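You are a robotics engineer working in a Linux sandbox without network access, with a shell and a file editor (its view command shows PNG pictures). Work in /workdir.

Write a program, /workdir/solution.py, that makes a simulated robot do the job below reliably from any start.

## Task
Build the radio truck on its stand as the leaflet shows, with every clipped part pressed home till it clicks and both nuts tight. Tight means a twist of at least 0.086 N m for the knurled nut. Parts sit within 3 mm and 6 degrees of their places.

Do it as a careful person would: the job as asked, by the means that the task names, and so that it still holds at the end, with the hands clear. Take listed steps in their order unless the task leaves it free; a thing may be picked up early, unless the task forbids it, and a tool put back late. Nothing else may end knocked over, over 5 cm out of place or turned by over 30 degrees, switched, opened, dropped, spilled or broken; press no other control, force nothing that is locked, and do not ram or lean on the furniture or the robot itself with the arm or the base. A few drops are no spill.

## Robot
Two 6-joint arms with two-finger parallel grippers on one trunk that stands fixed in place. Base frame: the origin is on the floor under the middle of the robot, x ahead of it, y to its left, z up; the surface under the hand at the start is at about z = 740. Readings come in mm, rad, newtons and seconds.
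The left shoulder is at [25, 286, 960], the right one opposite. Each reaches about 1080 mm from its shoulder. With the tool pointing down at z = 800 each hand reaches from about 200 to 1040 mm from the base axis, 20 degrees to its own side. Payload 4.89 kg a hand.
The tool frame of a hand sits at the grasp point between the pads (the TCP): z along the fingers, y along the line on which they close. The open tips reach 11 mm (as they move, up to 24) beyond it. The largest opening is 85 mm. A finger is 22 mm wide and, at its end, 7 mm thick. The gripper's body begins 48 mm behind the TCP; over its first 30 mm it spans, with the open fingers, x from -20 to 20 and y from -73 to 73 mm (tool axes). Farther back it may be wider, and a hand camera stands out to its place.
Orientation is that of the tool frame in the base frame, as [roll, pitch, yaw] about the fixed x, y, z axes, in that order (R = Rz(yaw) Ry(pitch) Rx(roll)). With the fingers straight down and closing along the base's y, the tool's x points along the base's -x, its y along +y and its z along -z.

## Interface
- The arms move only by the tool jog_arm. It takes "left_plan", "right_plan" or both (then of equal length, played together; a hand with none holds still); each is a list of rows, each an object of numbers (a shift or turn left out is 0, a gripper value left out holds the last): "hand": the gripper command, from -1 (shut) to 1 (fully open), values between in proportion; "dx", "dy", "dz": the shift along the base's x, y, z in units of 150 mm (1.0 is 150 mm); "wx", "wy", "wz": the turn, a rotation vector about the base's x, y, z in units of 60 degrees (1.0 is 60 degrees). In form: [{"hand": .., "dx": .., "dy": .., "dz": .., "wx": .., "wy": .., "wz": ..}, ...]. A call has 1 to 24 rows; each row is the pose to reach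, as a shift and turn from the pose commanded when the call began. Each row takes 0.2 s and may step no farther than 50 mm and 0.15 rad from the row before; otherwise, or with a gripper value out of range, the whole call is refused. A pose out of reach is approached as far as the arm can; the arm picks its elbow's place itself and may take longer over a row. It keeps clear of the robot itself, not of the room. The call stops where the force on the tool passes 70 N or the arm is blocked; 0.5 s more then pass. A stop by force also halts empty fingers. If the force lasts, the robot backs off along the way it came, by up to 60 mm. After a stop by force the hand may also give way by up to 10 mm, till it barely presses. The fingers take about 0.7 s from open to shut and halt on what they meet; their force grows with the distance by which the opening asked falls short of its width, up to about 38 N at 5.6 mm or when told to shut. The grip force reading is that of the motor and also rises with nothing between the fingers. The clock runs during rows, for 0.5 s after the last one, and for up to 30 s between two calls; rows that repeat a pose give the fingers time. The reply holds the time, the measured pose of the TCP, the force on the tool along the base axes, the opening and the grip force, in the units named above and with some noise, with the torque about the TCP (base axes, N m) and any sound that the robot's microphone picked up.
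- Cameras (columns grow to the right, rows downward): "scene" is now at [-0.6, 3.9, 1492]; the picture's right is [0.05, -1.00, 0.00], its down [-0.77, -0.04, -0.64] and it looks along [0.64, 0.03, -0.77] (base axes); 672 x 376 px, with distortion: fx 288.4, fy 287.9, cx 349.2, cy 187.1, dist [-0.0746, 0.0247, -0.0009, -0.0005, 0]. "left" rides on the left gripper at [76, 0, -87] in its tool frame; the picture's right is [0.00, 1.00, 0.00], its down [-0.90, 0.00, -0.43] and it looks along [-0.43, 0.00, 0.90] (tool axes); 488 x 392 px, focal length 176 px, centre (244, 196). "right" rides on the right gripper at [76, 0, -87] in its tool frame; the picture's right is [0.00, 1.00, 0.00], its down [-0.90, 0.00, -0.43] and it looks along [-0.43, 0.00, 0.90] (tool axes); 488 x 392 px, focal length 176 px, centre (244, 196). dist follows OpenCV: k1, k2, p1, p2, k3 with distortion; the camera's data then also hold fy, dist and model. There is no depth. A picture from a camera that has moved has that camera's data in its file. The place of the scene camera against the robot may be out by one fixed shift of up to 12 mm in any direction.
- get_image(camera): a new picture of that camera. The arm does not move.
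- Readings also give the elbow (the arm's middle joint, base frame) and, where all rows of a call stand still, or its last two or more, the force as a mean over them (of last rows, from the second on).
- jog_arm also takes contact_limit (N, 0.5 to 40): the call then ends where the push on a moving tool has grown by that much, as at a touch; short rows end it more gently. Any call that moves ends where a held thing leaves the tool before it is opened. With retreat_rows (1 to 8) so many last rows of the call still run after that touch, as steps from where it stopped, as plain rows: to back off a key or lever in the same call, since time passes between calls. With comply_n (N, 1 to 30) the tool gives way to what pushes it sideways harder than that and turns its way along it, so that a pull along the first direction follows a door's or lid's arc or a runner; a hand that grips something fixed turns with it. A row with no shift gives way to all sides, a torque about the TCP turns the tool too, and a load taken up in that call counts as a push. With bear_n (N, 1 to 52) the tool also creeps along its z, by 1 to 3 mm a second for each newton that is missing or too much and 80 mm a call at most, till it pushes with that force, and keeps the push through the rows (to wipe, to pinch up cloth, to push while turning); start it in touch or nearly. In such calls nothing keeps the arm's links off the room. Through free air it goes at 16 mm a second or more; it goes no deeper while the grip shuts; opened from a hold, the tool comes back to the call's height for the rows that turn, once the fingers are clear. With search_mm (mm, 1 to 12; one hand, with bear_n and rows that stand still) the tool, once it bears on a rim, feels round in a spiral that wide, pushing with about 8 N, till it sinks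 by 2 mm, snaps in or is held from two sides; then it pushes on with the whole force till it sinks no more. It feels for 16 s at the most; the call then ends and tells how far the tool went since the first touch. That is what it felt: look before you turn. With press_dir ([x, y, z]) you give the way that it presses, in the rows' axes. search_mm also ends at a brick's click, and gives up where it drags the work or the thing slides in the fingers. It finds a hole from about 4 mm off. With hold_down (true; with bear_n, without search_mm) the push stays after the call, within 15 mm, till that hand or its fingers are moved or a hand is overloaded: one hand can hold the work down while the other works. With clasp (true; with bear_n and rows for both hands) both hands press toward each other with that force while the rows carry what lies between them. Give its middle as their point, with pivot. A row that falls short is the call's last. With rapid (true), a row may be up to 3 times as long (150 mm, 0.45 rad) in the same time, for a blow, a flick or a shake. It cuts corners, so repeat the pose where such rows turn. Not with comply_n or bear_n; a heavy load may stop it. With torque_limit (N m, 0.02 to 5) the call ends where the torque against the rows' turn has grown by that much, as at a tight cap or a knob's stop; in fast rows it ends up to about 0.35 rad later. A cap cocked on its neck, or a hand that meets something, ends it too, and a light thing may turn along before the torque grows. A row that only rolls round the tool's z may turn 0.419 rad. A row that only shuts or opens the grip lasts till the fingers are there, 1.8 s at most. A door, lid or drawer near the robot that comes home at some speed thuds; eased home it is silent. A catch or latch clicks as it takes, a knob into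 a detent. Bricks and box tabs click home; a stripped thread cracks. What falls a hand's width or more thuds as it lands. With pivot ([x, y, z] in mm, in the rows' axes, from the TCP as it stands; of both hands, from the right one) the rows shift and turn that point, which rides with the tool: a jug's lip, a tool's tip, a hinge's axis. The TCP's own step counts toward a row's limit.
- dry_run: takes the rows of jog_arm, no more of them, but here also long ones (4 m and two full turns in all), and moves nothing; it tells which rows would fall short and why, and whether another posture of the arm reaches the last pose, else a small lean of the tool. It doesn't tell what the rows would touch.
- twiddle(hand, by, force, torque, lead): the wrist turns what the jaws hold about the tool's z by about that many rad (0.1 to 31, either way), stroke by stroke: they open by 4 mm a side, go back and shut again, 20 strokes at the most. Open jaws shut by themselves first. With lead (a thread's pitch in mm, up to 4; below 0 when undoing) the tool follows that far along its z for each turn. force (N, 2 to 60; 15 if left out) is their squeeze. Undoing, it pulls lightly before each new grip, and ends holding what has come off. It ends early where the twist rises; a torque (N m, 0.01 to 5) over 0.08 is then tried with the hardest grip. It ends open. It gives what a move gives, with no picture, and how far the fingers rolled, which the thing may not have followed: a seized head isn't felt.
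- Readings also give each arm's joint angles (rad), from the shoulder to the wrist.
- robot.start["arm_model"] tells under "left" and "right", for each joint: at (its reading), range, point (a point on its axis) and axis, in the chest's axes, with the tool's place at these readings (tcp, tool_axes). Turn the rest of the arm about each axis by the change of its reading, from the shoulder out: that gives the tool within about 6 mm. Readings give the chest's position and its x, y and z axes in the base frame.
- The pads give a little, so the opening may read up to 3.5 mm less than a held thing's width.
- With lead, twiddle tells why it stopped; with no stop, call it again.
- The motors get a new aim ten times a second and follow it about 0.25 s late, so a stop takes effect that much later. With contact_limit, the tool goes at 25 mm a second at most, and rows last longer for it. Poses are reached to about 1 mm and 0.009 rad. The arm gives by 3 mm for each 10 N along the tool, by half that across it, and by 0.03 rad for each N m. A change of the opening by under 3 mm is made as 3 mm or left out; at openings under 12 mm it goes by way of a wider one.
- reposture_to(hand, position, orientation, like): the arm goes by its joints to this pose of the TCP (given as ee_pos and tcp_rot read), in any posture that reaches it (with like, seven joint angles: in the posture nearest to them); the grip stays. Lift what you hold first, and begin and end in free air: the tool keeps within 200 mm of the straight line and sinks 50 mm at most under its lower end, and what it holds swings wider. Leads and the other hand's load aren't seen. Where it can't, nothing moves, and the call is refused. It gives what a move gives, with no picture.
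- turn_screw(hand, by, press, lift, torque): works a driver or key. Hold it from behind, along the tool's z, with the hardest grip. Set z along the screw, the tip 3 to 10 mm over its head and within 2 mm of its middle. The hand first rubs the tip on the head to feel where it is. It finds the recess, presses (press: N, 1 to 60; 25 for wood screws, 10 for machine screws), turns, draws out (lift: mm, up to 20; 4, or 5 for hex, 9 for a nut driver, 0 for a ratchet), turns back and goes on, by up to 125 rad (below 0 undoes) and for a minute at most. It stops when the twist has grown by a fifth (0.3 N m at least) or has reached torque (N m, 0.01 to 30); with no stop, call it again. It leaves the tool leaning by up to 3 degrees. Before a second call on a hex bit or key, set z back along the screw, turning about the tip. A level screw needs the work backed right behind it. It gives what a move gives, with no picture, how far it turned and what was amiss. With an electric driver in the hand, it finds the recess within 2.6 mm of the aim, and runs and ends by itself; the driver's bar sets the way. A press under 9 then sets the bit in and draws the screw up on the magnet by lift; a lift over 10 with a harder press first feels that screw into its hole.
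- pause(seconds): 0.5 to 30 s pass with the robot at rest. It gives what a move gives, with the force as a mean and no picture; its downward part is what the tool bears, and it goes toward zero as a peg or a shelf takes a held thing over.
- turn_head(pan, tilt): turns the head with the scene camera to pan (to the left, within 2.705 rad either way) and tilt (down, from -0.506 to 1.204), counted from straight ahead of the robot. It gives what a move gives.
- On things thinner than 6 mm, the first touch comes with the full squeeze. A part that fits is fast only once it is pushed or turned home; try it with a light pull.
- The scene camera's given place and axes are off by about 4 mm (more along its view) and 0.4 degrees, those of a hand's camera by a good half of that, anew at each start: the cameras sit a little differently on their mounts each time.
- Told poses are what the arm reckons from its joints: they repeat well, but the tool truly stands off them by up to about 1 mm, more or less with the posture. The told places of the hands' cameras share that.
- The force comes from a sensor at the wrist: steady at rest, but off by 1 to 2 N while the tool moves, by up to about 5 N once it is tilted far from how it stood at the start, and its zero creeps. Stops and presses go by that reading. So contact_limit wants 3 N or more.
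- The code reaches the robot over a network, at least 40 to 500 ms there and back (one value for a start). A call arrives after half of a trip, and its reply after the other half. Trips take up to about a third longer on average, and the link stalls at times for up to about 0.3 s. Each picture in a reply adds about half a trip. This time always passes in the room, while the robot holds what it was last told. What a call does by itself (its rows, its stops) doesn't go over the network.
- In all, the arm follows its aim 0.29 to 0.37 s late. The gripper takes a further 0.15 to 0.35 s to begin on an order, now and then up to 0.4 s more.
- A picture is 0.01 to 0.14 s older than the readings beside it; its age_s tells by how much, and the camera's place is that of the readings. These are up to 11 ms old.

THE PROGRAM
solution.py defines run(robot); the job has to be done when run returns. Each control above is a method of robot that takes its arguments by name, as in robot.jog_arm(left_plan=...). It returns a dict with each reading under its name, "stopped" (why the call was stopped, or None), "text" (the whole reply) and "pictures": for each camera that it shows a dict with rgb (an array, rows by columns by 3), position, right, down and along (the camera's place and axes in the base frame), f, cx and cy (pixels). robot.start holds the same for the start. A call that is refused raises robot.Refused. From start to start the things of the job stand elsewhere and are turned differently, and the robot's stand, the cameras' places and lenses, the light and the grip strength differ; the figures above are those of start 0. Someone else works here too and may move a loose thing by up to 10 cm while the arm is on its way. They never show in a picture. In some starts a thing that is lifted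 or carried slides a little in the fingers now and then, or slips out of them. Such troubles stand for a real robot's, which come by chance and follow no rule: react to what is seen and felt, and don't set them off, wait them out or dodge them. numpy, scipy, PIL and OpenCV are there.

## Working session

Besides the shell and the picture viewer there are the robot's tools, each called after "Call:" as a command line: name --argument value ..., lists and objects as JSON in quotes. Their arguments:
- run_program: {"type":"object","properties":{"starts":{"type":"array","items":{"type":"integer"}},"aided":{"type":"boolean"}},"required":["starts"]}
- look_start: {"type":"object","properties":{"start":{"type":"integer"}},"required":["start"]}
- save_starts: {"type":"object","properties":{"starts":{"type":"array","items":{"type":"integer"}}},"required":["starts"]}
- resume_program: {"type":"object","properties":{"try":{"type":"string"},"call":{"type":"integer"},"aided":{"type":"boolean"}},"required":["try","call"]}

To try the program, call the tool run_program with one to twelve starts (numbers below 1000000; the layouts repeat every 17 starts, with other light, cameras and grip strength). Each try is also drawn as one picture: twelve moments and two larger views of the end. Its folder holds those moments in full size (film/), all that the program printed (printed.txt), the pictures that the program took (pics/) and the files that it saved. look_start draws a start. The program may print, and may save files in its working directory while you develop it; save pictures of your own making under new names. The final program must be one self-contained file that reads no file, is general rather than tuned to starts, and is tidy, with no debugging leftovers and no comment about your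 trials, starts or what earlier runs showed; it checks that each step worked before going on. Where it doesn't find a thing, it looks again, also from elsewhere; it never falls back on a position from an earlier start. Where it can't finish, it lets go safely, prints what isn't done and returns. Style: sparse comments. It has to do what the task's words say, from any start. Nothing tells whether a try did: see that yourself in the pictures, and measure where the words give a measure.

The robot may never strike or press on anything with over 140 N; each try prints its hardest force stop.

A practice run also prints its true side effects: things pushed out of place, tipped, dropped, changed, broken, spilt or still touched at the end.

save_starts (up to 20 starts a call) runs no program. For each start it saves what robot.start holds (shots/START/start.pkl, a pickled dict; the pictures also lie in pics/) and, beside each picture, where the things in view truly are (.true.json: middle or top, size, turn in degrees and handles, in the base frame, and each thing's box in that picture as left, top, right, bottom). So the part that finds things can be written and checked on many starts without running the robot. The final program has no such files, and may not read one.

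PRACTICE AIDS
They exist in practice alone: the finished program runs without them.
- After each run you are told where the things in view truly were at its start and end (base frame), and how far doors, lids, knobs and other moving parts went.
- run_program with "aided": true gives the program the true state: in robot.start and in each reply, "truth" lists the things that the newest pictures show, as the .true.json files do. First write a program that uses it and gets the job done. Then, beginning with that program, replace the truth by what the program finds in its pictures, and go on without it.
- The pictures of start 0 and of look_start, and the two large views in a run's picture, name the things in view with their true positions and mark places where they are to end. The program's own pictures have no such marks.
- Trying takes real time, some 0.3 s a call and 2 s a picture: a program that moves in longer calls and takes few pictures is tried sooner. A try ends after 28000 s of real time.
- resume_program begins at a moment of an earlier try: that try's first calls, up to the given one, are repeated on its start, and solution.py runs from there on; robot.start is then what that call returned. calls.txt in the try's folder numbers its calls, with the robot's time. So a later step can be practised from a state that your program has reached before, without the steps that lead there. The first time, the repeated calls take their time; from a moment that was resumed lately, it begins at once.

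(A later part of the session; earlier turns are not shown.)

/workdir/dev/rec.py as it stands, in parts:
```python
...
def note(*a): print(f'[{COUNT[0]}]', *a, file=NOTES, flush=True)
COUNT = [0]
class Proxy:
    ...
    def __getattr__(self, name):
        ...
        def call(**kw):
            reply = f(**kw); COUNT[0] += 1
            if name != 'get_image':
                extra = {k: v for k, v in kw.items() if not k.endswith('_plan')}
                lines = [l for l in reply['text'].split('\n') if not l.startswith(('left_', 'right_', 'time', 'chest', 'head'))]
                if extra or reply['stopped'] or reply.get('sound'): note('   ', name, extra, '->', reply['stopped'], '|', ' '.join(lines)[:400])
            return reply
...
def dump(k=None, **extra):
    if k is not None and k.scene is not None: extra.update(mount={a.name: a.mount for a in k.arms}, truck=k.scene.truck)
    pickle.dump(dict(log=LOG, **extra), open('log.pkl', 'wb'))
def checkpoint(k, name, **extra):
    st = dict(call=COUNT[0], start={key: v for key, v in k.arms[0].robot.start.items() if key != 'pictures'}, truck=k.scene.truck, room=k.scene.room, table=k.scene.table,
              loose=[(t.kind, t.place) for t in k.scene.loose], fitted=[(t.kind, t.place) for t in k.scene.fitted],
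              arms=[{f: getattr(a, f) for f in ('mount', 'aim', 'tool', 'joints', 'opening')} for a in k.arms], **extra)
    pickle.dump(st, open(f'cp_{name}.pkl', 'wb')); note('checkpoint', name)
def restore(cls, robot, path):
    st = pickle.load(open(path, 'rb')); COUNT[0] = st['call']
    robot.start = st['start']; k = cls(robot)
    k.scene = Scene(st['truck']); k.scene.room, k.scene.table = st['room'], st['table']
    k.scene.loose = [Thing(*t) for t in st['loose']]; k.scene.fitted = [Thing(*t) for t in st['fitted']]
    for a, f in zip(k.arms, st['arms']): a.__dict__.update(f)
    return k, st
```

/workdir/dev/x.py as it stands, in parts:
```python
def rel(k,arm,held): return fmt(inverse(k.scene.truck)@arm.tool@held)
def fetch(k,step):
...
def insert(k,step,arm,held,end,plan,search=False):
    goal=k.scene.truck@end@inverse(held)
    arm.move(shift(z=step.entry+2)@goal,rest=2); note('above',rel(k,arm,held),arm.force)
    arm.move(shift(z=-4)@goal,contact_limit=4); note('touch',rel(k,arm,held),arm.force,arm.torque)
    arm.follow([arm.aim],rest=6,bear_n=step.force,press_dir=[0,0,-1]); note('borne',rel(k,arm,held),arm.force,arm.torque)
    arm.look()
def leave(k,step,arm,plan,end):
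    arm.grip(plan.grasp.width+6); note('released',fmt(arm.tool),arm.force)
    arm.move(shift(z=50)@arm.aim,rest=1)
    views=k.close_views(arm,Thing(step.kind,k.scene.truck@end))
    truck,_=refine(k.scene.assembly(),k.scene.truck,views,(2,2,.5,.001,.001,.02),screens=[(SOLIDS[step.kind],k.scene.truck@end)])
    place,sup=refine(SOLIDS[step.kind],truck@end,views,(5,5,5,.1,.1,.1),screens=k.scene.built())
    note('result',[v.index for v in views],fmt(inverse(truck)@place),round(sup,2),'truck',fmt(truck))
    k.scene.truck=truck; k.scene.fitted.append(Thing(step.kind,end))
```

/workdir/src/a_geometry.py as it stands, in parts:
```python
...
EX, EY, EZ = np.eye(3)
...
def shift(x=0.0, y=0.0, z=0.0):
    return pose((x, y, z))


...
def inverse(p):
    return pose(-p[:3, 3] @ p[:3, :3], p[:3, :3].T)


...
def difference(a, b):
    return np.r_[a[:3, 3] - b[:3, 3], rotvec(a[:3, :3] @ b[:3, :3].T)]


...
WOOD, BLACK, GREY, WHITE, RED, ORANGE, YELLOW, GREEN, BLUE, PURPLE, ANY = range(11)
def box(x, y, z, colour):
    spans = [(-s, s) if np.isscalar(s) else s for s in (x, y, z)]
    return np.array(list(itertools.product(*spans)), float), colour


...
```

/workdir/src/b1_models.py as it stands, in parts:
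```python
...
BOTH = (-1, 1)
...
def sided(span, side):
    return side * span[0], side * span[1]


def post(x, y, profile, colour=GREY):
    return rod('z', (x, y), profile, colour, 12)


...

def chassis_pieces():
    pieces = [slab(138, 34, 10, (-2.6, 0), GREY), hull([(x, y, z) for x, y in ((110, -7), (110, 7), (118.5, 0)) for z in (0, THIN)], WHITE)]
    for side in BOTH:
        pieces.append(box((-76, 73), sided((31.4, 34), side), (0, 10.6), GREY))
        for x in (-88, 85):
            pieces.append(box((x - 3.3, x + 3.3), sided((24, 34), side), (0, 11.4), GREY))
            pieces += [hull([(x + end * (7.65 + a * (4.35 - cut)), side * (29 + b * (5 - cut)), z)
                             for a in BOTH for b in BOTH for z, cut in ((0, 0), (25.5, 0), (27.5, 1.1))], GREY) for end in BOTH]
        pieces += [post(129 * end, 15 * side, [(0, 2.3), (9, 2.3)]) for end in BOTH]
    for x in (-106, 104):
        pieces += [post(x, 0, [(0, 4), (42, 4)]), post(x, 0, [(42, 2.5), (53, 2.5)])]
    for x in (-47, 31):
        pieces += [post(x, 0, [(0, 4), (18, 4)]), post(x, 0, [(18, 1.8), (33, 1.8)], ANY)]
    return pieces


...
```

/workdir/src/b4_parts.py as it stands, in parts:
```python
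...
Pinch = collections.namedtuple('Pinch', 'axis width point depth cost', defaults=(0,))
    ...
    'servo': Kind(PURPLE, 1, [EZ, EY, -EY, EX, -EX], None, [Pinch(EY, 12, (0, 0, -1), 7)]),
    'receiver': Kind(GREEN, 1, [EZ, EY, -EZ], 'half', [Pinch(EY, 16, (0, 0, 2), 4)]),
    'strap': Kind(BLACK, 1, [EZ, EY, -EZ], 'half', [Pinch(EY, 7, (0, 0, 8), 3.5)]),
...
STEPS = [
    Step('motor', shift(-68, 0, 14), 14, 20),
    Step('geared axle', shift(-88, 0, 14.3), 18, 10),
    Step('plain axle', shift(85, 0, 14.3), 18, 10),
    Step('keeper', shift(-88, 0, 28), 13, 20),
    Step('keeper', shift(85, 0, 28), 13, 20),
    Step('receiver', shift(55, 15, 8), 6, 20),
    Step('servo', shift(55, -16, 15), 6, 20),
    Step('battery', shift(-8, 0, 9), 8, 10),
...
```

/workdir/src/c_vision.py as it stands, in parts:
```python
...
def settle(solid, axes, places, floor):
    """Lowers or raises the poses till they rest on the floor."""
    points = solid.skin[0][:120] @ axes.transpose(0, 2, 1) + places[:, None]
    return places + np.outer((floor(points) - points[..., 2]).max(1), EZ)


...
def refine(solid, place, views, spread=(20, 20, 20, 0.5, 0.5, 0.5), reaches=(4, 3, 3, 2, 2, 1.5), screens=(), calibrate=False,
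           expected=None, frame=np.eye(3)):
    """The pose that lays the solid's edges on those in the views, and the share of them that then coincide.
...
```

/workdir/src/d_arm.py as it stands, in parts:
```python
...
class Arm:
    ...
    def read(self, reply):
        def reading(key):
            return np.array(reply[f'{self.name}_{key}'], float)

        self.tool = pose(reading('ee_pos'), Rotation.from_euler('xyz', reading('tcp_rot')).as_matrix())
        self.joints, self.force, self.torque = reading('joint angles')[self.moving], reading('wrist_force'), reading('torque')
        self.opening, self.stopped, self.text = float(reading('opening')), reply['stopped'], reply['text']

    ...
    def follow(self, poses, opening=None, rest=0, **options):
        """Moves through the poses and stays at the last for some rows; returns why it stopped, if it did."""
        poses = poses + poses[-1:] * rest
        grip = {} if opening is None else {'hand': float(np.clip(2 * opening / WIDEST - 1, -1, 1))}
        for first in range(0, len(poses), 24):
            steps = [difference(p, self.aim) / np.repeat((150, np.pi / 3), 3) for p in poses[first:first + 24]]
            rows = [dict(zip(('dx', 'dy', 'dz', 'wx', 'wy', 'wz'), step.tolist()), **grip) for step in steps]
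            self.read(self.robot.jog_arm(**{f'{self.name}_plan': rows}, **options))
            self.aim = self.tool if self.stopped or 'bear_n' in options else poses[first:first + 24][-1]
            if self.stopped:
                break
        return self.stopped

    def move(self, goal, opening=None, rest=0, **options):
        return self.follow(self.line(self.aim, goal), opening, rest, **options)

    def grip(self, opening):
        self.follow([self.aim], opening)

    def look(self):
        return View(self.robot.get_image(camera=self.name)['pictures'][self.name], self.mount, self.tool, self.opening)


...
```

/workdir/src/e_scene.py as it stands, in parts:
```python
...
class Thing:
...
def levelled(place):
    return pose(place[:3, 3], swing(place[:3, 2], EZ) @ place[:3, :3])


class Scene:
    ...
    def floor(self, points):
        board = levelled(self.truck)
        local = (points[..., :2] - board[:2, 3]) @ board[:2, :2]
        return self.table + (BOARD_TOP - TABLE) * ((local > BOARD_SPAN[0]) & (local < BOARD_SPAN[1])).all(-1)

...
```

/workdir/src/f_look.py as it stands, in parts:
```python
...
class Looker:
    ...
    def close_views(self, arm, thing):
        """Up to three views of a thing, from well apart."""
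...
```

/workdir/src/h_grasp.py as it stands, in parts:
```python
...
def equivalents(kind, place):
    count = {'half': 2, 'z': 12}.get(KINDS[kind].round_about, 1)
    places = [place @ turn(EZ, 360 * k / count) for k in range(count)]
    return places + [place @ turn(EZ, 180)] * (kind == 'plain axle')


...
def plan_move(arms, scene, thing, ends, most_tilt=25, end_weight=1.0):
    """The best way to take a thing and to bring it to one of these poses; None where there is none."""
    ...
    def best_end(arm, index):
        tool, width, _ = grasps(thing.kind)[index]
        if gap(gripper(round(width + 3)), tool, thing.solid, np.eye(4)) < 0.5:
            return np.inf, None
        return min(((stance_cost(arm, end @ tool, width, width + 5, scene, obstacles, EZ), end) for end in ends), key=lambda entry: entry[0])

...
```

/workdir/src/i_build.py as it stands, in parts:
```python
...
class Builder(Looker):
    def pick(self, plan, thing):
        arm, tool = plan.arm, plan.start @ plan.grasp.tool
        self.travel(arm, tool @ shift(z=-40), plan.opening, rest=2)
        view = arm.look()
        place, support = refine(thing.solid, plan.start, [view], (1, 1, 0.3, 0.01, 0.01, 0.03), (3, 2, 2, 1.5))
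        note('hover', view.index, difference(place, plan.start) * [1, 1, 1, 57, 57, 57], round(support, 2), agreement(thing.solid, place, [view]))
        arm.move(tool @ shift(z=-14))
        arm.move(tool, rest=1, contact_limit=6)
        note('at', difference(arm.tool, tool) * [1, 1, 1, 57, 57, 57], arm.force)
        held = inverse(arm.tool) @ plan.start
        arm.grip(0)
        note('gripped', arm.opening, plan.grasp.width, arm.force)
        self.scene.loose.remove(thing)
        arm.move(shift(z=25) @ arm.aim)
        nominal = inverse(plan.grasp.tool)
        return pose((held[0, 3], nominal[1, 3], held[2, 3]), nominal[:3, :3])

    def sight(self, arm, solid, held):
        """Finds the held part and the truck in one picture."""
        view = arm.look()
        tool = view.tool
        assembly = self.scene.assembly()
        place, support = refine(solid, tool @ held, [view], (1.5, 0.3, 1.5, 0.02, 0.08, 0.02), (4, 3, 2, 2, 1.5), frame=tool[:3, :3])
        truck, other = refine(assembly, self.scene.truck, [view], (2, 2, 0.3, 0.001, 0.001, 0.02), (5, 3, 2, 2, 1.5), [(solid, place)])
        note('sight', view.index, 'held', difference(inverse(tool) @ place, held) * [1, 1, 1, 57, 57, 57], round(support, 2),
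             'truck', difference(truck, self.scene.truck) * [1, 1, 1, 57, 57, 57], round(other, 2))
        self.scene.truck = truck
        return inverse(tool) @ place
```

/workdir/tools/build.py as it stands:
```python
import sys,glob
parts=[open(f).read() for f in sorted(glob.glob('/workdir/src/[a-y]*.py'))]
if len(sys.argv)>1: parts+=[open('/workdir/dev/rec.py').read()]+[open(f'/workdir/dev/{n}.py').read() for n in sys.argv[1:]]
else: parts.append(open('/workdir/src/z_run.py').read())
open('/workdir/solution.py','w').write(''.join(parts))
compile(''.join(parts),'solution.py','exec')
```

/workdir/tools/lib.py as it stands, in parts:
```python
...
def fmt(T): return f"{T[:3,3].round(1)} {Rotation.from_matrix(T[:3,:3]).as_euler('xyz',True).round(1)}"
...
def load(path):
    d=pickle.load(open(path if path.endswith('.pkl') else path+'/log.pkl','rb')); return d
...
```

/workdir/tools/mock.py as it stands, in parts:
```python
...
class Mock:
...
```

View /workdir/v/a.png

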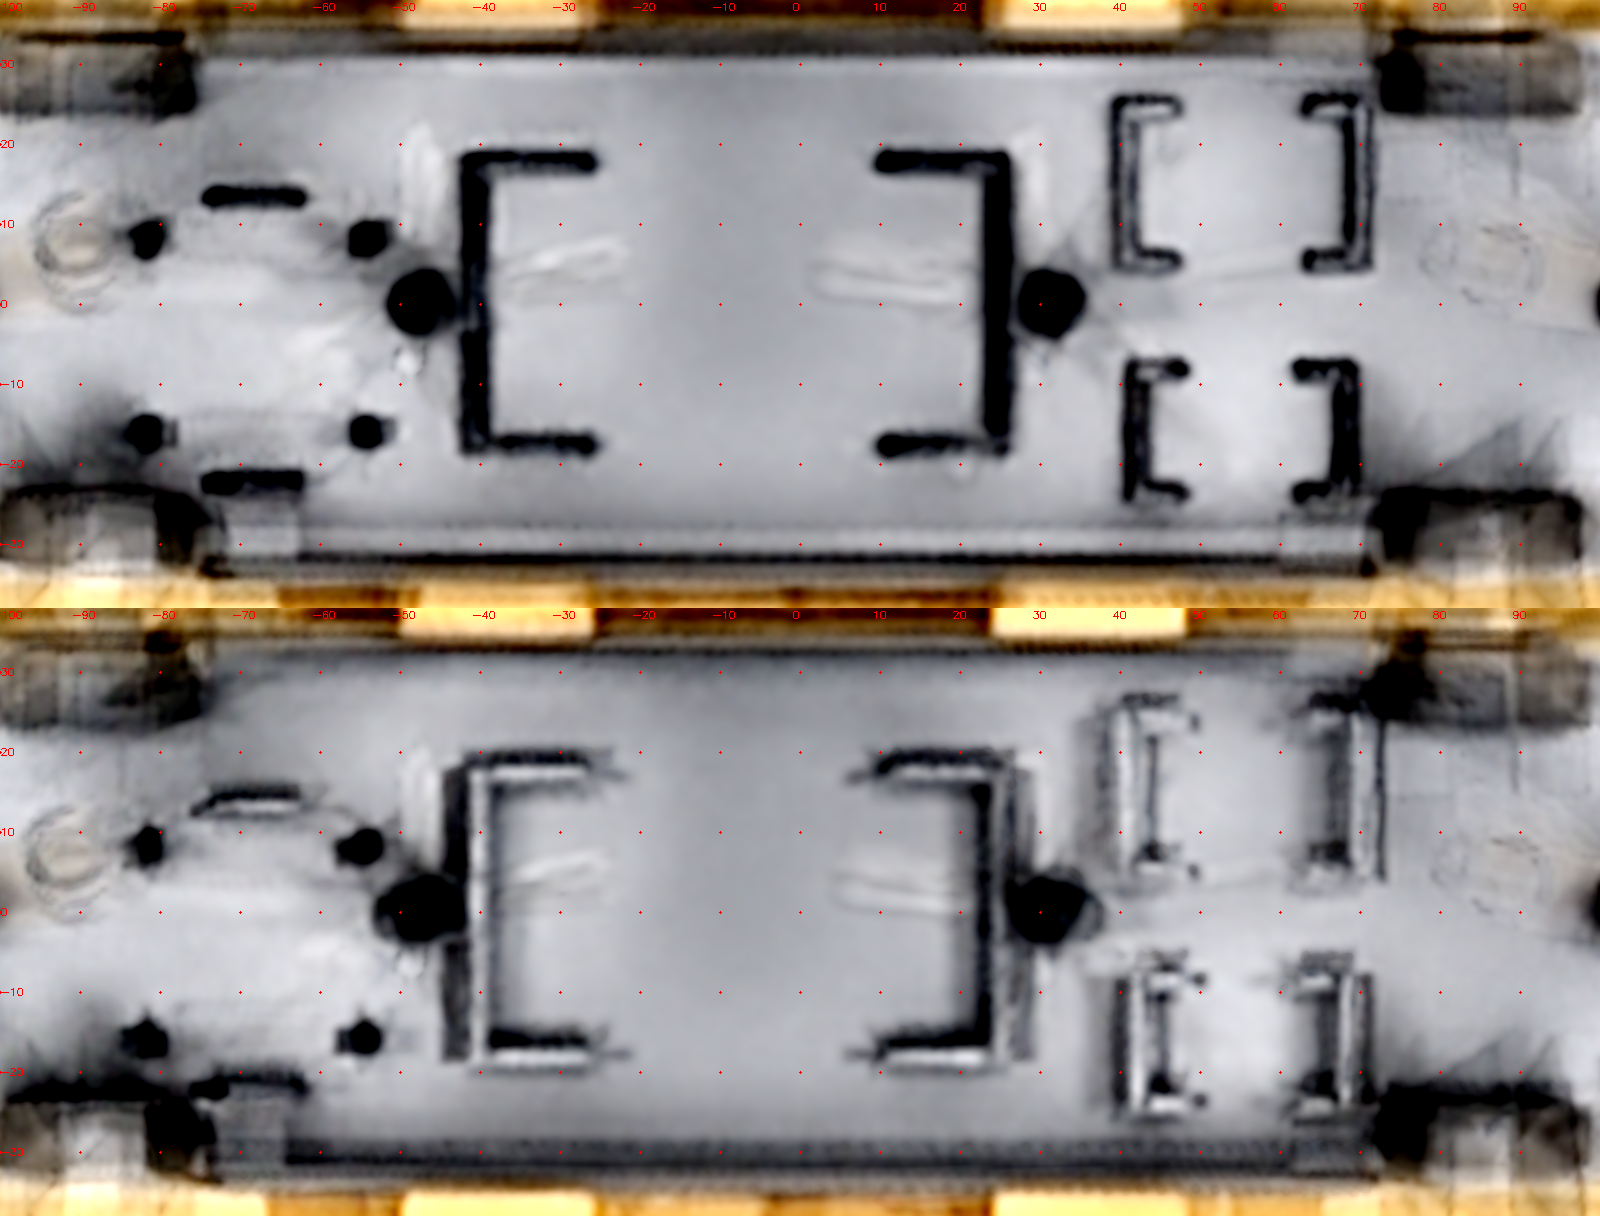

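```bash
cd /workdir; python - <<'E'
s=open('src/b1_models.py').read()
s=s.replace('''def chassis_pieces():
''','''def brackets(x, y, half_x, half_y, arm, height):
    pieces = []
    for end in BOTH:
        pieces.append(box(np.add(x, sided((half_x, half_x + 2), end)), (y - half_y - 2, y + half_y + 2), (0, height), GREY))
        pieces += [box(np.add(x, sided((half_x - arm, half_x), end)), np.add(y, sided((half_y, half_y + 2), side)), (0, height), GREY) for side in BOTH]
    return pieces


def chassis_pieces():
''')
s=s.replace('''    for x in (-106, 104):
        pieces += [post(x, 0, [(0, 4), (42, 4)])''','''    pieces += brackets(-8, 0, 31.6, 16.6, 14, 5) + brackets(55, 15, 13.6, 8.7, 6, 3) + brackets(55, -15.7, 12.1, 6.6, 5, 4)
    for x in (-106, 104):
        pieces += [post(x, 0, [(0, 4), (42, 4)])''')
open('src/b1_models.py','w').write(s)
s=open('src/b4_parts.py').read()
s=s.replace("shift(-68, 0, 14)","shift(-68, 0.7, 13)").replace("shift(-88, 0, 14.3)","shift(-87.7, 0, 13.5)").replace("shift(85, 0, 14.3)","shift(85.3, 0, 13.5)").replace("shift(55, -16, 15)","shift(55, -15.7, 15)")
s=s.replace("Pinch(EY, 16, (0, 0, 2), 4)","Pinch(EY, 16, (0, 0, 2), 2.7)")
open('src/b4_parts.py','w').write(s)
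s=open('src/d_arm.py').read()
s=s.replace('''    def grip(self''','''    def settle(self, goal):
        """In free air: steers the measured pose onto the goal."""
        for _ in range(3):
            error = difference(goal, self.tool)
            if np.linalg.norm(error[:2]) < 0.25 and abs(error[2]) < 0.6 and np.linalg.norm(error[3:]) < 0.006:
                break
            self.aim = self.tool
            self.move(goal, rest=1)
        note('settled', _, difference(self.tool, goal) * [1, 1, 1, 57, 57, 57])

    def grip(self''')
s=s.replace('''            if self.stopped:
                break
        return self.stopped''','''            if np.linalg.norm(difference(self.tool, self.aim)[:3]) > 1.5:
                note('  off aim', difference(self.tool, self.aim) * [1, 1, 1, 57, 57, 57], self.force)
            if self.stopped:
                break
        return self.stopped''')
open('src/d_arm.py','w').write(s)
s=open('src/i_build.py').read()
s=s.replace("(1.5, 0.3, 1.5, 0.02, 0.08, 0.02)","(1.5, 0.3, 1.5, 0.02, 0.03, 0.02)")
s=s.replace("        view = arm.look()\n        place, support = refine(thing","        arm.settle(tool @ shift(z=-40))\n        view = arm.look()\n        place, support = refine(thing")
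open('src/i_build.py','w').write(s)
s=open('dev/x.py').read()
s=s.replace("arm.move(shift(z=step.entry+2)@goal,rest=2);","arm.move(shift(z=step.entry+2)@goal,rest=1); arm.settle(shift(z=step.entry+2)@goal);")
s=s.replace("arm.move(shift(z=50)@arm.aim,rest=1)","arm.move(shift(z=50)@arm.aim,rest=1); arm.aim=arm.tool")
open('dev/x.py','w').write(s)
s=open('dev/rec.py').read()
s=s.replace("('left_', 'right_', 'time', 'chest', 'head')","('left', 'right', 'time', 'chest', 'head', 'stopped in')").replace("'->', reply['stopped'],","'->', (reply['stopped'] or '')[:90],")
open('dev/rec.py','w').write(s)
E
cat > dev/e2.py <<'E'
def run(robot):
    robot=Proxy(robot); k,st=restore(Builder,robot,'/workdir/runs/013_start0/cp_3.pkl')
    for a in k.arms: a.aim=a.tool
    for t in k.scene.loose:
        if t.kind=='stopper': t.place=shift(640,-230,760.7) if t.place[1,3]>0 else shift(495,-32.2,760.7)
        if t.kind=='nut': t.place=levelled(t.place); t.place[2,3]=k.scene.floor(t.place[:3,3])+6.3
    try:
        for i in range(3,9):
            step=STEPS[i]
            arm,held,end,plan=fetch(k,step)
            insert(k,step,arm,held,end,plan)
            leave(k,step,arm,plan,end)
            checkpoint(k,str(i+1))
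    finally:
        dump(k)
E
sed -i 's/width, width + 5, scene/width, width + 3, scene/' src/h_grasp.py; sed -i 's/arm.grip(plan.grasp.width+6)/arm.grip(plan.grasp.width+3.5)/' dev/x.py
python tools/build.py x e2; cat > /tmp/plan.py <<'E'
exec(open('/workdir/tools/lib.py').read())
from mock import Mock
def fake(path):
    st=pickle.load(open(path,'rb')); r=Mock(0); r.start=st['start']; k=Builder(r)
    k.scene=Scene(st['truck']); k.scene.loose=[Thing(*t) for t in st['loose']]; return k
k=fake('runs/010_start0/cp_close.pkl')
for t in k.scene.loose:
    if t.kind=='stopper': t.place=shift(640,-230,760.7) if t.place[1,3]>0 else shift(495,-32.2,760.7)
for step in STEPS[:int(sys.argv[1])]:
    thing=max((t for t in k.scene.loose if t.kind==step.kind),key=lambda t:t.place[2,2]); t0=time.time()
    plan=plan_move(k.arms,k.scene,thing,equivalents(step.kind,k.scene.truck@step.seat))
    print(step.kind,plan and (plan.arm.name,fmt(plan.grasp.tool),round(plan.cost,1)),round(time.time()-t0,1))
    k.scene.loose.remove(thing); k.scene.fitted.append(Thing(step.kind,step.seat))
E
python /tmp/plan.py 9
```

```text
motor ('left', '[ 5.   0.  17.4] [180.   0. 180.]', np.float64(3.7)) 0.7
geared axle ('left', '[  0.  -51.6  40.1] [180.   0. 180.]', np.float64(1.9)) 0.4
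plain axle ('left', '[  0.  -48.6  40.4] [180.   0. 180.]', np.float64(2.0)) 0.7
keeper ('left', '[ 0.   0.  27.6] [180.   0.   0.]', np.float64(1.3)) 0.2
keeper ('left', '[-5.4  0.  29.1] [180.  20. 180.]', np.float64(6.6)) 3.7
receiver ('left', '[ 0.   0.  27.8] [180.   0.   0.]', np.float64(5.4)) 5.5
servo ('left', '[ 0.   0.  16.5] [180.   0. 180.]', np.float64(3.5)) 0.9
battery ('left', '[ 0.   0.  20.6] [180.   0.   0.]', np.float64(2.3)) 0.2
strap ('left', '[ 0.  0. 29.] [180.   0.   0.]', np.float64(1.4)) 0.2
```

Call:
resume_program --try "013_start0" --call 244 --aided true

```text
start 0: the program ran to its end; ended at 891 s after 157 calls; force stops 0; side effects: none; picture: runs/014_start0/film.png
truly, at the start (base frame, mm): geared axle middle [643.0, 257.0, 784.0], turned -7.0 degrees; plain axle middle [546.0, 477.0, 778.0], turned -17.0 degrees; battery pack middle [450.0, 255.0, 762.0], turned 134.0 degrees; battery strap middle [750.0, 391.0, 760.0], turned -97.0 degrees; truck body middle [783.0, -307.0, 780.0], turned -119.0 degrees; truck motor middle [472.0, 368.0, 766.0], turned 88.0 degrees; axle keeper middle [499.0, 95.0, 766.0], turned 31.0 degrees; axle keeper middle [467.0, 470.0, 759.0], turned 171.0 degrees; steering servo middle [427.0, 333.0, 755.0], turned 109.0 degrees; receiver middle [429.0, 75.0, 748.0], turned 174.0 degrees; knurled nut middle [406.0, -38.0, 746.0], turned 69.0 degrees; knurled nut middle [639.0, -17.0, 760.0], turned 81.0 degrees; bumper middle [559.0, -204.0, 762.0], turned 159.0 degrees; bumper middle [449.0, -282.0, 760.0], turned -71.0 degrees; post stopper middle [640.0, -230.0, 761.0], turned 103.0 degrees; post stopper middle [495.0, -32.0, 761.0], turned 117.0 degrees
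truly, at the end (base frame, mm): geared axle middle [582.0, 128.0, 794.0], turned -90.0 degrees; plain axle middle [583.0, -45.0, 794.0], turned -90.0 degrees; battery pack middle [583.0, 48.0, 790.0], turned 90.0 degrees; battery strap middle [583.0, 48.0, 806.0], turned 90.0 degrees; truck body middle [783.0, -307.0, 780.0], turned -119.0 degrees; truck motor middle [583.0, 109.0, 794.0], turned -90.0 degrees; axle keeper middle [583.0, 128.0, 809.0], turned -90.0 degrees; axle keeper middle [583.0, -45.0, 809.0], turned 90.0 degrees; steering servo middle [567.0, -15.0, 796.0], turned -90.0 degrees; receiver middle [598.0, -15.0, 789.0], turned 90.0 degrees; knurled nut middle [406.0, -38.0, 746.0], turned 69.0 degrees; bumper middle [559.0, -204.0, 762.0], turned 159.0 degrees; bumper middle [448.0, -282.0, 760.0], turned -71.0 degrees; post stopper middle [495.0, -32.0, 761.0], turned 117.0 degrees; spoiler middle [567.0, -285.0, 771.0], turned 113.0 degrees; lamp bar middle [579.0, -430.0, 746.0], turned 144.0 degrees
```

```bash
cd /workdir; cat $(ls -d runs/* | tail -1)/notes.txt
```

```text
[244] ===== keeper left [ 0.   0.  27.6] [180.   0.   0.] 1.3 0.2
[248] settled 2 [ 0.52  0.4  -0.02 -0.33 -0.07 -0.12]
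[249] hover 0 [ 0.43 -0.12 -0.06 -0.14  0.25 -0.08] 0.65 (0.9332606060606061, 0.0)
[251]     jog_arm {'contact_limit': 6} ->  | 
[251] at [ 0.42  0.1   0.08 -0.33 -0.07 -0.12] [-0.5 -0.6  1.5]
[252] gripped 32.0 32 [-0.2 -0.9  1.4]
[255] sight 1 held [ 0.09  0.   -0.02 -0.06  0.91  0.14] 0.67 truck [-0.36 -0.3  -0.16  0.01  0.    0.01] 0.53
[259] settled 2 [-0.92 -0.21 -0.12 -0.07  0.14  0.22]
[259] above [-87.8  -1.   42.9] [   0.1    0.1 -179.8] [-0.2 -1.   1.1]
[260]     jog_arm {'contact_limit': 4} -> stopped in row 1 (left hand): the force on the tool changed by as much as was asked; the c | 
[260] touch [-88.1  -0.5  28.6] [   0.     0.1 -179.8] [ 0.1 -0.8  2.6] [ 0.13 -0.01  0.  ]
[261]     jog_arm {'bear_n': 20, 'press_dir': [0, 0, -1]} ->  | heard: snap
[261] borne [-88.   -0.1  27.3] [   0.    -0.  -179.8] [-4.7  1.2 20.6] [0.16 0.1  0.  ]
[263] released [582.5 127.6 835.9] [-179.9    0.8   90.6] [ 0.  -0.9  1.3]
[264]   off aim [-1.  -0.1 -7.8  0.   0.   0. ] [-0.4 -0.7  0.6]
[270] result [3, 4, 5] [-88.2  -0.   27.7] [  0.    0.4 179.9] 0.65 truck [582.9  39.6 780.6] [ -0.    0.1 -89.6]
[270] checkpoint 4
[270] ===== keeper left [-5.4  0.  29.1] [180.  20. 180.] 6.5 3.7
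[274] settled 2 [-0.23 -0.2  -0.19  0.52 -0.3  -0.16]
[275] hover 6 [ 0.23 -0.01 -0.03 -0.02 -0.17  0.24] 0.61 (0.9257057654075547, 0.008333333333333333)
[277]     jog_arm {'contact_limit': 6} ->  | 
[277] at [-0.42 -0.54  0.54  0.43 -0.18 -0.14] [-1.1 -0.9  1.8]
[278] gripped 32.0 32 [-1.1 -1.3  1.6]
[281] sight 7 held [-0.85 -0.01  0.44  0.43 -1.24 -0.59] 0.62 truck [ 0.5   0.65  0.34  0.01  0.   -0.06] 0.54
[284] settled 2 [-0.18 -0.1  -0.22  0.14  0.02 -0.04]
[284] above [85.  -0.2 42.8] [-0.   0.1 -0. ] [-0.4 -1.1  1. ]
[285]     jog_arm {'contact_limit': 4} -> stopped in row 1 (left hand): the force on the tool changed by as much as was asked; the c | 
[285] touch [84.8 -0.4 35.4] [-0.  -0.3 -0. ] [ 0.2 -3.1  1.1] [ 0.07 -0.03 -0.06]
[286]     jog_arm {'bear_n': 20, 'press_dir': [0, 0, -1]} ->  | heard: snap
[286] borne [85.6 -0.5 27.1] [ 0.1 -0.4 -0.1] [-4.8 -2.7 18.3] [0.05 0.   0.06]
[288] released [583.3 -39.3 837.7] [179.3  19.   89.7] [-0.9 -1.2  0.9]
[289]   off aim [ 0.    0.5  -7.8   0.51  0.05  0.1 ] [-0.8 -0.8  0.4]
[295] result [9, 10, 11] [85.  -0.4 27.8] [-0.1 -0.3 -0.4] 0.65 truck [583.4  40.5 780.9] [ -0.    0.1 -89.7]
[295] checkpoint 5
[295] ===== receiver left [ 0.   0.  27.8] [180.   0.   0.] 5.4 5.6
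[299] settled 2 [ 0.06  0.09  0.64 -0.05  0.41  0.02]
[300] hover 12 [ 0.18 -0.34  0.    0.01 -0.14 -0.25] 0.88 (0.5972778827977315, 0.034349206349206345)
[302]     jog_arm {'contact_limit': 6} ->  | 
[302] at [-0.24  0.29  0.54 -0.05  0.41  0.02] [-0.7 -0.8  1.2]
[303] gripped 15.8 16 [-0.5 -1.   1.3]
[306] sight 13 held [-0.76  0.09  0.43 -0.03 -0.05  0.27] 0.55 truck [-0.06 -0.03  0.19  0.01  0.03 -0.17] 0.53
[310] settled 2 [-0.18 -0.75 -0.69  0.09  0.13  0.17]
[310] above [55.7 14.8 15.3] [   0.1   -0.1 -179.8] [-0.7 -0.7  1.3]
[311]     jog_arm {'contact_limit': 4} -> stopped in row 1 (left hand): the force on the tool changed by as much as was asked; the c | 
[311] touch [55.3 14.7  8.8] [   0.1   -0.1 -179.8] [-0.4 -1.1  2.9] [ 0.12 -0.08  0.03]
[312]     jog_arm {'bear_n': 20, 'press_dir': [0, 0, -1]} ->  | heard: snap
[312] borne [55.6 15.   7.5] [  -0.3   -0.  -179.8] [-6.   2.6 21. ] [0.18 0.12 0.02]
[314] released [598.3 -14.1 817.2] [179.7  -0.2  90.6] [-0.8 -0.8  1.4]
[315]   off aim [-0.1  0.7 -8.6  0.   0.   0. ] [-0.7 -0.6  0.7]
[321] result [15, 16, 17] [55.  14.9  8.3] [  -0.6   -0.4 -179.9] 0.84 truck [583.3  40.4 780.9] [ -0.1   0.1 -89.8]
[321] checkpoint 6
[321] ===== servo left [ 0.   0.  16.5] [180.   0. 180.] 3.6 1.0
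[325] settled 2 [-0.36 -0.03  0.5   0.18 -0.16 -0.22]
[326] hover 18 [-0.1   0.24  0.    0.1   0.05 -0.01] 0.77 (0.8584913793103448, 0.08303333333333333)
[328]     jog_arm {'contact_limit': 6} ->  | 
[328] at [-1.06 -0.13  0.6   0.14 -0.05 -0.22] [-1.  -0.9  1.3]
[329] gripped 11.9 12 [-0.8 -1.1  1.2]
[333] sight 19 held [-0.77 -0.07 -0.   -0.52 -0.46  0.02] 0.61 truck [ 0.11 -0.23  0.25  0.02 -0.01 -0.09] 0.54
[337] settled 2 [ 0.63  0.43  0.41 -0.04 -0.24  0.  ]
[337] above [ 54.6 -15.   23.4] [ 0.2 -0.   0. ] [-1.2 -0.7  0.5]
[338]     jog_arm {'contact_limit': 4} -> stopped in row 1 (left hand): the force on the tool changed by as much as was asked; the c | 
[338] touch [ 54.9 -15.8  18.5] [ 0.2 -0.   0. ] [-1.  -1.   0.9] [ 0.11 -0.1   0.01]
[339]     jog_arm {'bear_n': 20, 'press_dir': [0, 0, -1]} ->  | heard: snap
[339] borne [ 55.2 -16.3  15. ] [ 0.3 -0.4 -0.1] [-8.2 -0.2 19.4] [ 0.03 -0.02  0.05]
[341] released [567.4 -14.6 813. ] [-179.8   -0.2   90.1] [-1.  -0.8  1.1]
[342]   off aim [ 1.    0.8  -8.    0.34  0.23  0.  ] [-0.5 -1.1  0.6]
[348] result [21, 22, 23] [ 54.9 -16.   15.4] [-0.1  0.2 -0.6] 0.69 truck [582.6  40.3 780.9] [ -0.1   0.1 -90.1]
[348] checkpoint 7
[348] ===== battery left [ 0.   0.  20.6] [180.   0.   0.] 2.3 0.2
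[352] settled 2 [-0.75 -0.38  0.94  0.04 -0.02 -0.03]
[353] hover 24 [-0.22 -0.41 -0.11  0.12  0.17  0.01] 0.63 (0.8478853914447134, 0.021855345911949688)
[355]     jog_arm {'contact_limit': 6} ->  | 
[355] at [-0.14  0.7   0.37  0.04 -0.02 -0.03] [-1.5 -0.2  1.5]
[356] gripped 32.0 32 [-1.3 -0.1  1.9]
[359] sight 25 held [-0.45  0.06  0.43  0.29  0.07  0.28] 0.63 truck [-0.12 -0.23 -0.09  0.03  0.01 -0.09] 0.54
[363] settled 2 [-0.   -0.84 -0.32  0.03 -0.37 -0.01]
[363] above [-7.2  0.1 18.7] [ -0.4  -0.  180. ] [-0.7 -0.6  0.6]
[364]     jog_arm {'contact_limit': 4} -> stopped in row 1 (left hand): the force on the tool changed by as much as was asked; the c | 
[364] touch [-6.9  0.4  9. ] [ -0.4  -0.  180. ] [-0.9 -0.8  1.7] [ 0.07 -0.08  0.01]
[365]     jog_arm {'bear_n': 10, 'press_dir': [0, 0, -1]} ->  | 
[365] borne [-7.1  0.6  8.5] [ -0.3   0.5 179.9] [-3.   0.4  9.9] [-0.13  0.02 -0.03]
[367] released [582.9  48.1 810.9] [179.6   0.5  90. ] [-0.9 -0.8  1.1]
[368]   off aim [-0.3   0.6  -3.6   0.4   0.11 -0.  ] [-0.6 -1.   0.7]
[374] result [27, 28, 29] [-7.8  1.4  8.7] [  -2.6   -0.2 -180. ] 0.63 truck [582.5  40.4 780.9] [ -0.    0.1 -90.1]
[374] checkpoint 8
[374] ===== strap left [ 0.  0. 29.] [180.   0.   0.] 1.5 0.2
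[378] settled 2 [ 0.21 -0.52  0.3   0.12  0.08 -0.16]
[379] hover 30 [ 0.12  0.05 -0.02 -0.04  0.03 -0.05] 0.75 (0.8305707395498392, 0.003311367380560132)
[381]     jog_arm {'contact_limit': 6} ->  | 
[381] at [ 0.11 -0.62  0.1   0.12  0.08 -0.16] [-0.5 -0.6  1.2]
[382] gripped 7.9 7 [-0.4 -0.6  1.3]
[386] sight 31 held [-0.15  0.05  0.82  0.02 -0.46  0.07] 0.66 truck [ 0.15 -0.14  0.11  0.03  0.   -0.02] 0.56
[390] settled 2 [-0.14 -0.52  0.13  0.1   0.07  0.03]
[390] above [-7.6 -0.2 36.1] [   0.1   -0.1 -180. ] [-0.5 -0.7  1.1]
[391]     jog_arm {'contact_limit': 4} -> stopped in row 1 (left hand): the force on the tool changed by as much as was asked; the c | 
[391] touch [-8.3  0.5 17.8] [   0.1    0.  -179.9] [-0.4 -0.3  1.9] [ 0.02 -0.09  0.02]
[392]     jog_arm {'bear_n': 10, 'press_dir': [0, 0, -1]} ->  | 
[392] borne [-7.9  0.6 17.5] [   0.1    0.3 -180. ] [-1.9  0.6  9.7] [-0.07 -0.06 -0.03]
[394] released [583.3  48.7 828.4] [-179.9   -0.3   90. ] [-0.8 -0.7  1.1]
[395]   off aim [ 0.    0.   -4.2   0.   -0.11 -0.  ] [-0.9 -0.7  0.2]
[401] result [33, 34, 35] [-8.   0.7 17.8] [ -0.7   0.2 179.9] 0.69 truck [582.5  40.3 780.8] [ -0.    0.1 -90.1]
[401] checkpoint 9
```

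```bash
cd /workdir; cat > dev/e2.py <<'E'
def run(robot):
    robot=Proxy(robot); k,st=restore(Builder,robot,'/workdir/runs/014_start0/cp_9.pkl')
    for a in k.arms: a.aim=a.tool
    for t in k.scene.loose:
        if t.kind=='nut' and t.place[0,3]<500: t.place=shift(406.3,-38.1,746.4)
        elif t.kind=='nut': t.place[2,3]=700
    try:
        step=STEPS[9]
        arm,held,end,plan=fetch(k,step)
        goal=k.scene.truck@end@inverse(held)
        arm.move(shift(z=step.entry+4)@goal,rest=2); note('above',rel(k,arm,held),arm.force)
        arm.move(shift(z=-4)@goal,contact_limit=3); note('touch',rel(k,arm,held),arm.force,arm.torque)
        arm.look()
        checkpoint(k,'nut',held=held,end=end,arm=arm.name)
        for i in range(6):
            r=robot.twiddle(hand=arm.name,by=6.28,force=15,lead=0.8,torque=0.11); arm.read(r); arm.aim=arm.tool
            note('twiddled',rel(k,arm,held),arm.force,arm.opening)
            arm.look()
        print(r['text'])
    finally:
        dump(k)
E
python tools/build.py x e2
```

```text
(no output)
```

Call:
resume_program --try "014_start0" --call 401 --aided true

```text
start 0: the program ran to its end; ended at 1087 s after 27 calls; force stops 0; side effects: none; picture: runs/015_start0/film.png
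truly, at the start (base frame, mm): geared axle middle [643.0, 257.0, 784.0], turned -7.0 degrees; plain axle middle [546.0, 477.0, 778.0], turned -17.0 degrees; battery pack middle [450.0, 255.0, 762.0], turned 134.0 degrees; battery strap middle [750.0, 391.0, 760.0], turned -97.0 degrees; truck body middle [783.0, -307.0, 780.0], turned -119.0 degrees; truck motor middle [472.0, 368.0, 766.0], turned 88.0 degrees; axle keeper middle [499.0, 95.0, 766.0], turned 31.0 degrees; axle keeper middle [467.0, 470.0, 759.0], turned 171.0 degrees; steering servo middle [427.0, 333.0, 755.0], turned 109.0 degrees; receiver middle [429.0, 75.0, 748.0], turned 174.0 degrees; knurled nut middle [406.0, -38.0, 746.0], turned 69.0 degrees; knurled nut middle [639.0, -17.0, 760.0], turned 81.0 degrees; bumper middle [559.0, -204.0, 762.0], turned 159.0 degrees; bumper middle [449.0, -282.0, 760.0], turned -71.0 degrees; post stopper middle [640.0, -230.0, 761.0], turned 103.0 degrees; post stopper middle [495.0, -32.0, 761.0], turned 117.0 degrees
truly, at the end (base frame, mm): geared axle middle [582.0, 127.0, 794.0], turned -90.0 degrees; plain axle middle [582.0, -46.0, 794.0], turned -90.0 degrees; battery pack middle [583.0, 47.0, 790.0], turned 90.0 degrees; battery strap middle [583.0, 48.0, 806.0], turned 90.0 degrees; truck body middle [784.0, -307.0, 780.0], turned -119.0 degrees; truck motor middle [583.0, 108.0, 794.0], turned -90.0 degrees; axle keeper middle [583.0, 128.0, 809.0], turned -90.0 degrees; axle keeper middle [583.0, -45.0, 809.0], turned 90.0 degrees; steering servo middle [567.0, -15.0, 796.0], turned -90.0 degrees; receiver middle [598.0, -15.0, 789.0], turned 90.0 degrees; knurled nut middle [583.0, 87.0, 809.0], turned 106.0 degrees; bumper middle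 [559.0, -204.0, 762.0], turned 159.0 degrees; bumper middle [448.0, -282.0, 759.0], turned -70.0 degrees; post stopper middle [495.0, -32.0, 761.0], turned 117.0 degrees; truck chassis middle [583.0, 40.0, 806.0], turned -90.0 degrees; truck job board middle [605.0, 40.0, 763.0], turned -90.0 degrees
time: 1086.4
left_ee_pos: [320.2, 349.2, 1100.1]
left_tcp_rot: [3.138, 0.002, 3.141]
left_wrist_force: [-0.6, -0.8, 0.5]
left_mean force: [-0.72, -0.81, 0.51]
left_torque: [0.11, -0.08, 0.01]
left_opening: 85.3
left_gripper_force: 0.0
left_joint angles: [-0.251, -0.646, 0.0, 2.108, 1.464, 1.574, -0.251]
left_elbow: [-186.1, 350.1, 1299.9]
right_ee_pos: [583.0, 87.1, 831.5]
right_tcp_rot: [-3.129, 0.01, 1.604]
right_wrist_force: [0.3, 0.4, 0.2]
right_mean force: [0.35, 0.57, 0.33]
right_torque: [-0.04, 0.02, 0.0]
right_opening: 24.5
right_gripper_force: 0.0
right_joint angles: [0.586, 0.731, 0.0, 1.379, 2.093, 1.573, 2.124]
right_elbow: [293.0, -257.2, 1276.0]
chest position: [-0.0, 0.1, 960.1]
chest axes: [[1.0, 0.0, 0.0], [0.0, 1.0, 0.0], [0.0, 0.0, 1.0]]
head pan, tilt: [0.045, 0.873]
fingers rolled: 6.283
strokes: 3
```

```bash
cd /workdir; cat $(ls -d runs/* | tail -1)/notes.txt; tail -14 $(ls -d runs/* | tail -1)/calls.txt
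```

```text
[401] ===== nut right [ 0.   0.  23.5] [180.   0.   0.] 1.4 0.8
[406] settled 2 [ 0.2   0.5   0.14 -0.1   0.16  0.42]
[407] hover 0 [ 0.21  0.17 -0.    0.01 -0.    0.  ] 0.5 (0.604320987654321, 0.0)
[409]     jog_arm {'contact_limit': 6} ->  | 
[409] at [ 0.    0.6  -0.06 -0.1   0.16  0.42] [-0.1  0.5  0.9]
[410] gripped 15.5 15.6 [-0.1  0.2  1. ]
[413] sight 1 held [-0.65  0.02 -0.28 -0.03 -0.03  0.  ] 0.49 truck [ 0.21 -0.46  0.08 -0.    0.   -0.08] 0.56
[414] above [-47.7  -0.1  43.5] [ 0.  -0.2  0.4] [0.3 0.4 0.6]
[415]     jog_arm {'contact_limit': 3} -> stopped in row 1 (right hand): the force on the tool changed by as much as was asked; the  | 
[415] touch [-47.6  -0.2  31.9] [ 0.  -0.2  0.4] [0.7 0.9 1.9] [-0.08  0.03  0.01]
[416] checkpoint nut
[417]     twiddle {'hand': 'right', 'by': 6.28, 'force': 15, 'lead': 0.8, 'torque': 0.11} ->  | fingers rolled: 6.283 strokes: 3
[417] twiddled [-46.8   0.   31.3] [  -0.2    0.  -179.7] [-0.3  0.3  0.5] 24.5
[419]     twiddle {'hand': 'right', 'by': 6.28, 'force': 15, 'lead': 0.8, 'torque': 0.11} ->  | fingers rolled: 6.283 strokes: 3
[419] twiddled [-46.9   0.   30.8] [  -0.4    0.2 -179.4] [-0.1  0.7  0.6] 24.5
[421]     twiddle {'hand': 'right', 'by': 6.28, 'force': 15, 'lead': 0.8, 'torque': 0.11} ->  | fingers rolled: 6.283 strokes: 3
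[421] twiddled [-46.9  -0.2  29.7] [  -0.1    0.3 -179.1] [0.  0.8 0.4] 24.8
[423]     twiddle {'hand': 'right', 'by': 6.28, 'force': 15, 'lead': 0.8, 'torque': 0.11} ->  | fingers rolled: 6.283 strokes: 3
[423] twiddled [-46.6   0.3  29. ] [  -0.1    0.7 -178.9] [-0.2  0.8  0.4] 24.8
[425]     twiddle {'hand': 'right', 'by': 6.28, 'force': 15, 'lead': 0.8, 'torque': 0.11} ->  | fingers rolled: 6.283 strokes: 3
[425] twiddled [-46.   -0.   28.1] [   0.3    0.8 -178.1] [0.2 0.6 0.3] 24.5
[427]     twiddle {'hand': 'right', 'by': 6.28, 'force': 15, 'lead': 0.8, 'torque': 0.11} ->  | fingers rolled: 6.283 strokes: 3
[427] twiddled [-46.9  -0.2  27.4] [   0.7    0.7 -177.9] [0.3 0.4 0.2] 24.5
415 918.6 s jog_arm
416 919.0 s get_image
417 939.8 s twiddle
418 940.2 s get_image
419 968.7 s twiddle
420 969.1 s get_image
421 997.9 s twiddle
422 998.3 s get_image
423 1027.5 s twiddle
424 1027.9 s get_image
425 1057.0 s twiddle
426 1057.5 s get_image
427 1086.4 s twiddle
428 1086.8 s get_image
```

```bash
cd /workdir; cat > dev/e2.py <<'E'
def run(robot):
    now=robot.start
    robot=Proxy(robot); k,st=restore(Builder,robot,'/workdir/runs/015_start0/cp_nut.pkl'); COUNT[0]=427
    arm=k.arms[1]; arm.read(now); arm.aim=arm.tool; held=st['held']
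    try:
        for i in range(3):
            r=robot.twiddle(hand=arm.name,by=12,force=15,lead=0.7,torque=0.11); arm.read(r); arm.aim=arm.tool
            note('twiddled',rel(k,arm,held),arm.force,arm.opening, {a:b for a,b in r.items() if not a.startswith(('left','right','chest','text','pict','head'))})
            arm.look()
        k.scene.fitted.append(Thing('nut',STEPS[9].seat))
        arm.move(shift(z=50)@arm.aim,rest=1); arm.aim=arm.tool
        k.close_views(arm,Thing('nut',k.scene.truck@STEPS[9].seat))
        checkpoint(k,'10')
    finally:
        dump(k)
E
python tools/build.py x e2
```

```text
(no output)
```

Call:
resume_program --try "015_start0" --call 427 --aided true

```text
start 0: the program ran to its end; ended at 1153 s after 13 calls; force stops 0; side effects: none; picture: runs/016_start0/film.png
truly, at the start (base frame, mm): geared axle middle [643.0, 257.0, 784.0], turned -7.0 degrees; plain axle middle [546.0, 477.0, 778.0], turned -17.0 degrees; battery pack middle [450.0, 255.0, 762.0], turned 134.0 degrees; battery strap middle [750.0, 391.0, 760.0], turned -97.0 degrees; truck body middle [783.0, -307.0, 780.0], turned -119.0 degrees; truck motor middle [472.0, 368.0, 766.0], turned 88.0 degrees; axle keeper middle [499.0, 95.0, 766.0], turned 31.0 degrees; axle keeper middle [467.0, 470.0, 759.0], turned 171.0 degrees; steering servo middle [427.0, 333.0, 755.0], turned 109.0 degrees; receiver middle [429.0, 75.0, 748.0], turned 174.0 degrees; knurled nut middle [406.0, -38.0, 746.0], turned 69.0 degrees; knurled nut middle [639.0, -17.0, 760.0], turned 81.0 degrees; bumper middle [559.0, -204.0, 762.0], turned 159.0 degrees; bumper middle [449.0, -282.0, 760.0], turned -71.0 degrees; post stopper middle [640.0, -230.0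, 761.0], turned 103.0 degrees; post stopper middle [495.0, -32.0, 761.0], turned 117.0 degrees
truly, at the end (base frame, mm): geared axle middle [581.0, 127.0, 794.0], turned -89.0 degrees; plain axle middle [584.0, -46.0, 794.0], turned -89.0 degrees; battery pack middle [583.0, 48.0, 790.0], turned 91.0 degrees; battery strap middle [583.0, 48.0, 806.0], turned 91.0 degrees; truck body middle [784.0, -307.0, 780.0], turned -119.0 degrees; truck motor middle [583.0, 108.0, 794.0], turned -90.0 degrees; axle keeper middle [582.0, 128.0, 809.0], turned -89.0 degrees; axle keeper middle [584.0, -45.0, 809.0], turned 90.0 degrees; steering servo middle [567.0, -15.0, 796.0], turned -90.0 degrees; receiver middle [598.0, -15.0, 789.0], turned 91.0 degrees; knurled nut middle [583.0, 87.0, 809.0], turned 76.0 degrees; knurled nut middle [639.0, -17.0, 760.0], turned 81.0 degrees; bumper middle [559.0, -204.0, 762.0], turned 159.0 degrees; bumper middle [448.0, -282.0, 759.0], turned -70.0 degrees; post stopper middle [640.0, -230.0, 761.0], turned 103.0 degrees; post stopper middle [495.0, -32.0, 761.0], turned 117.0 degrees
```

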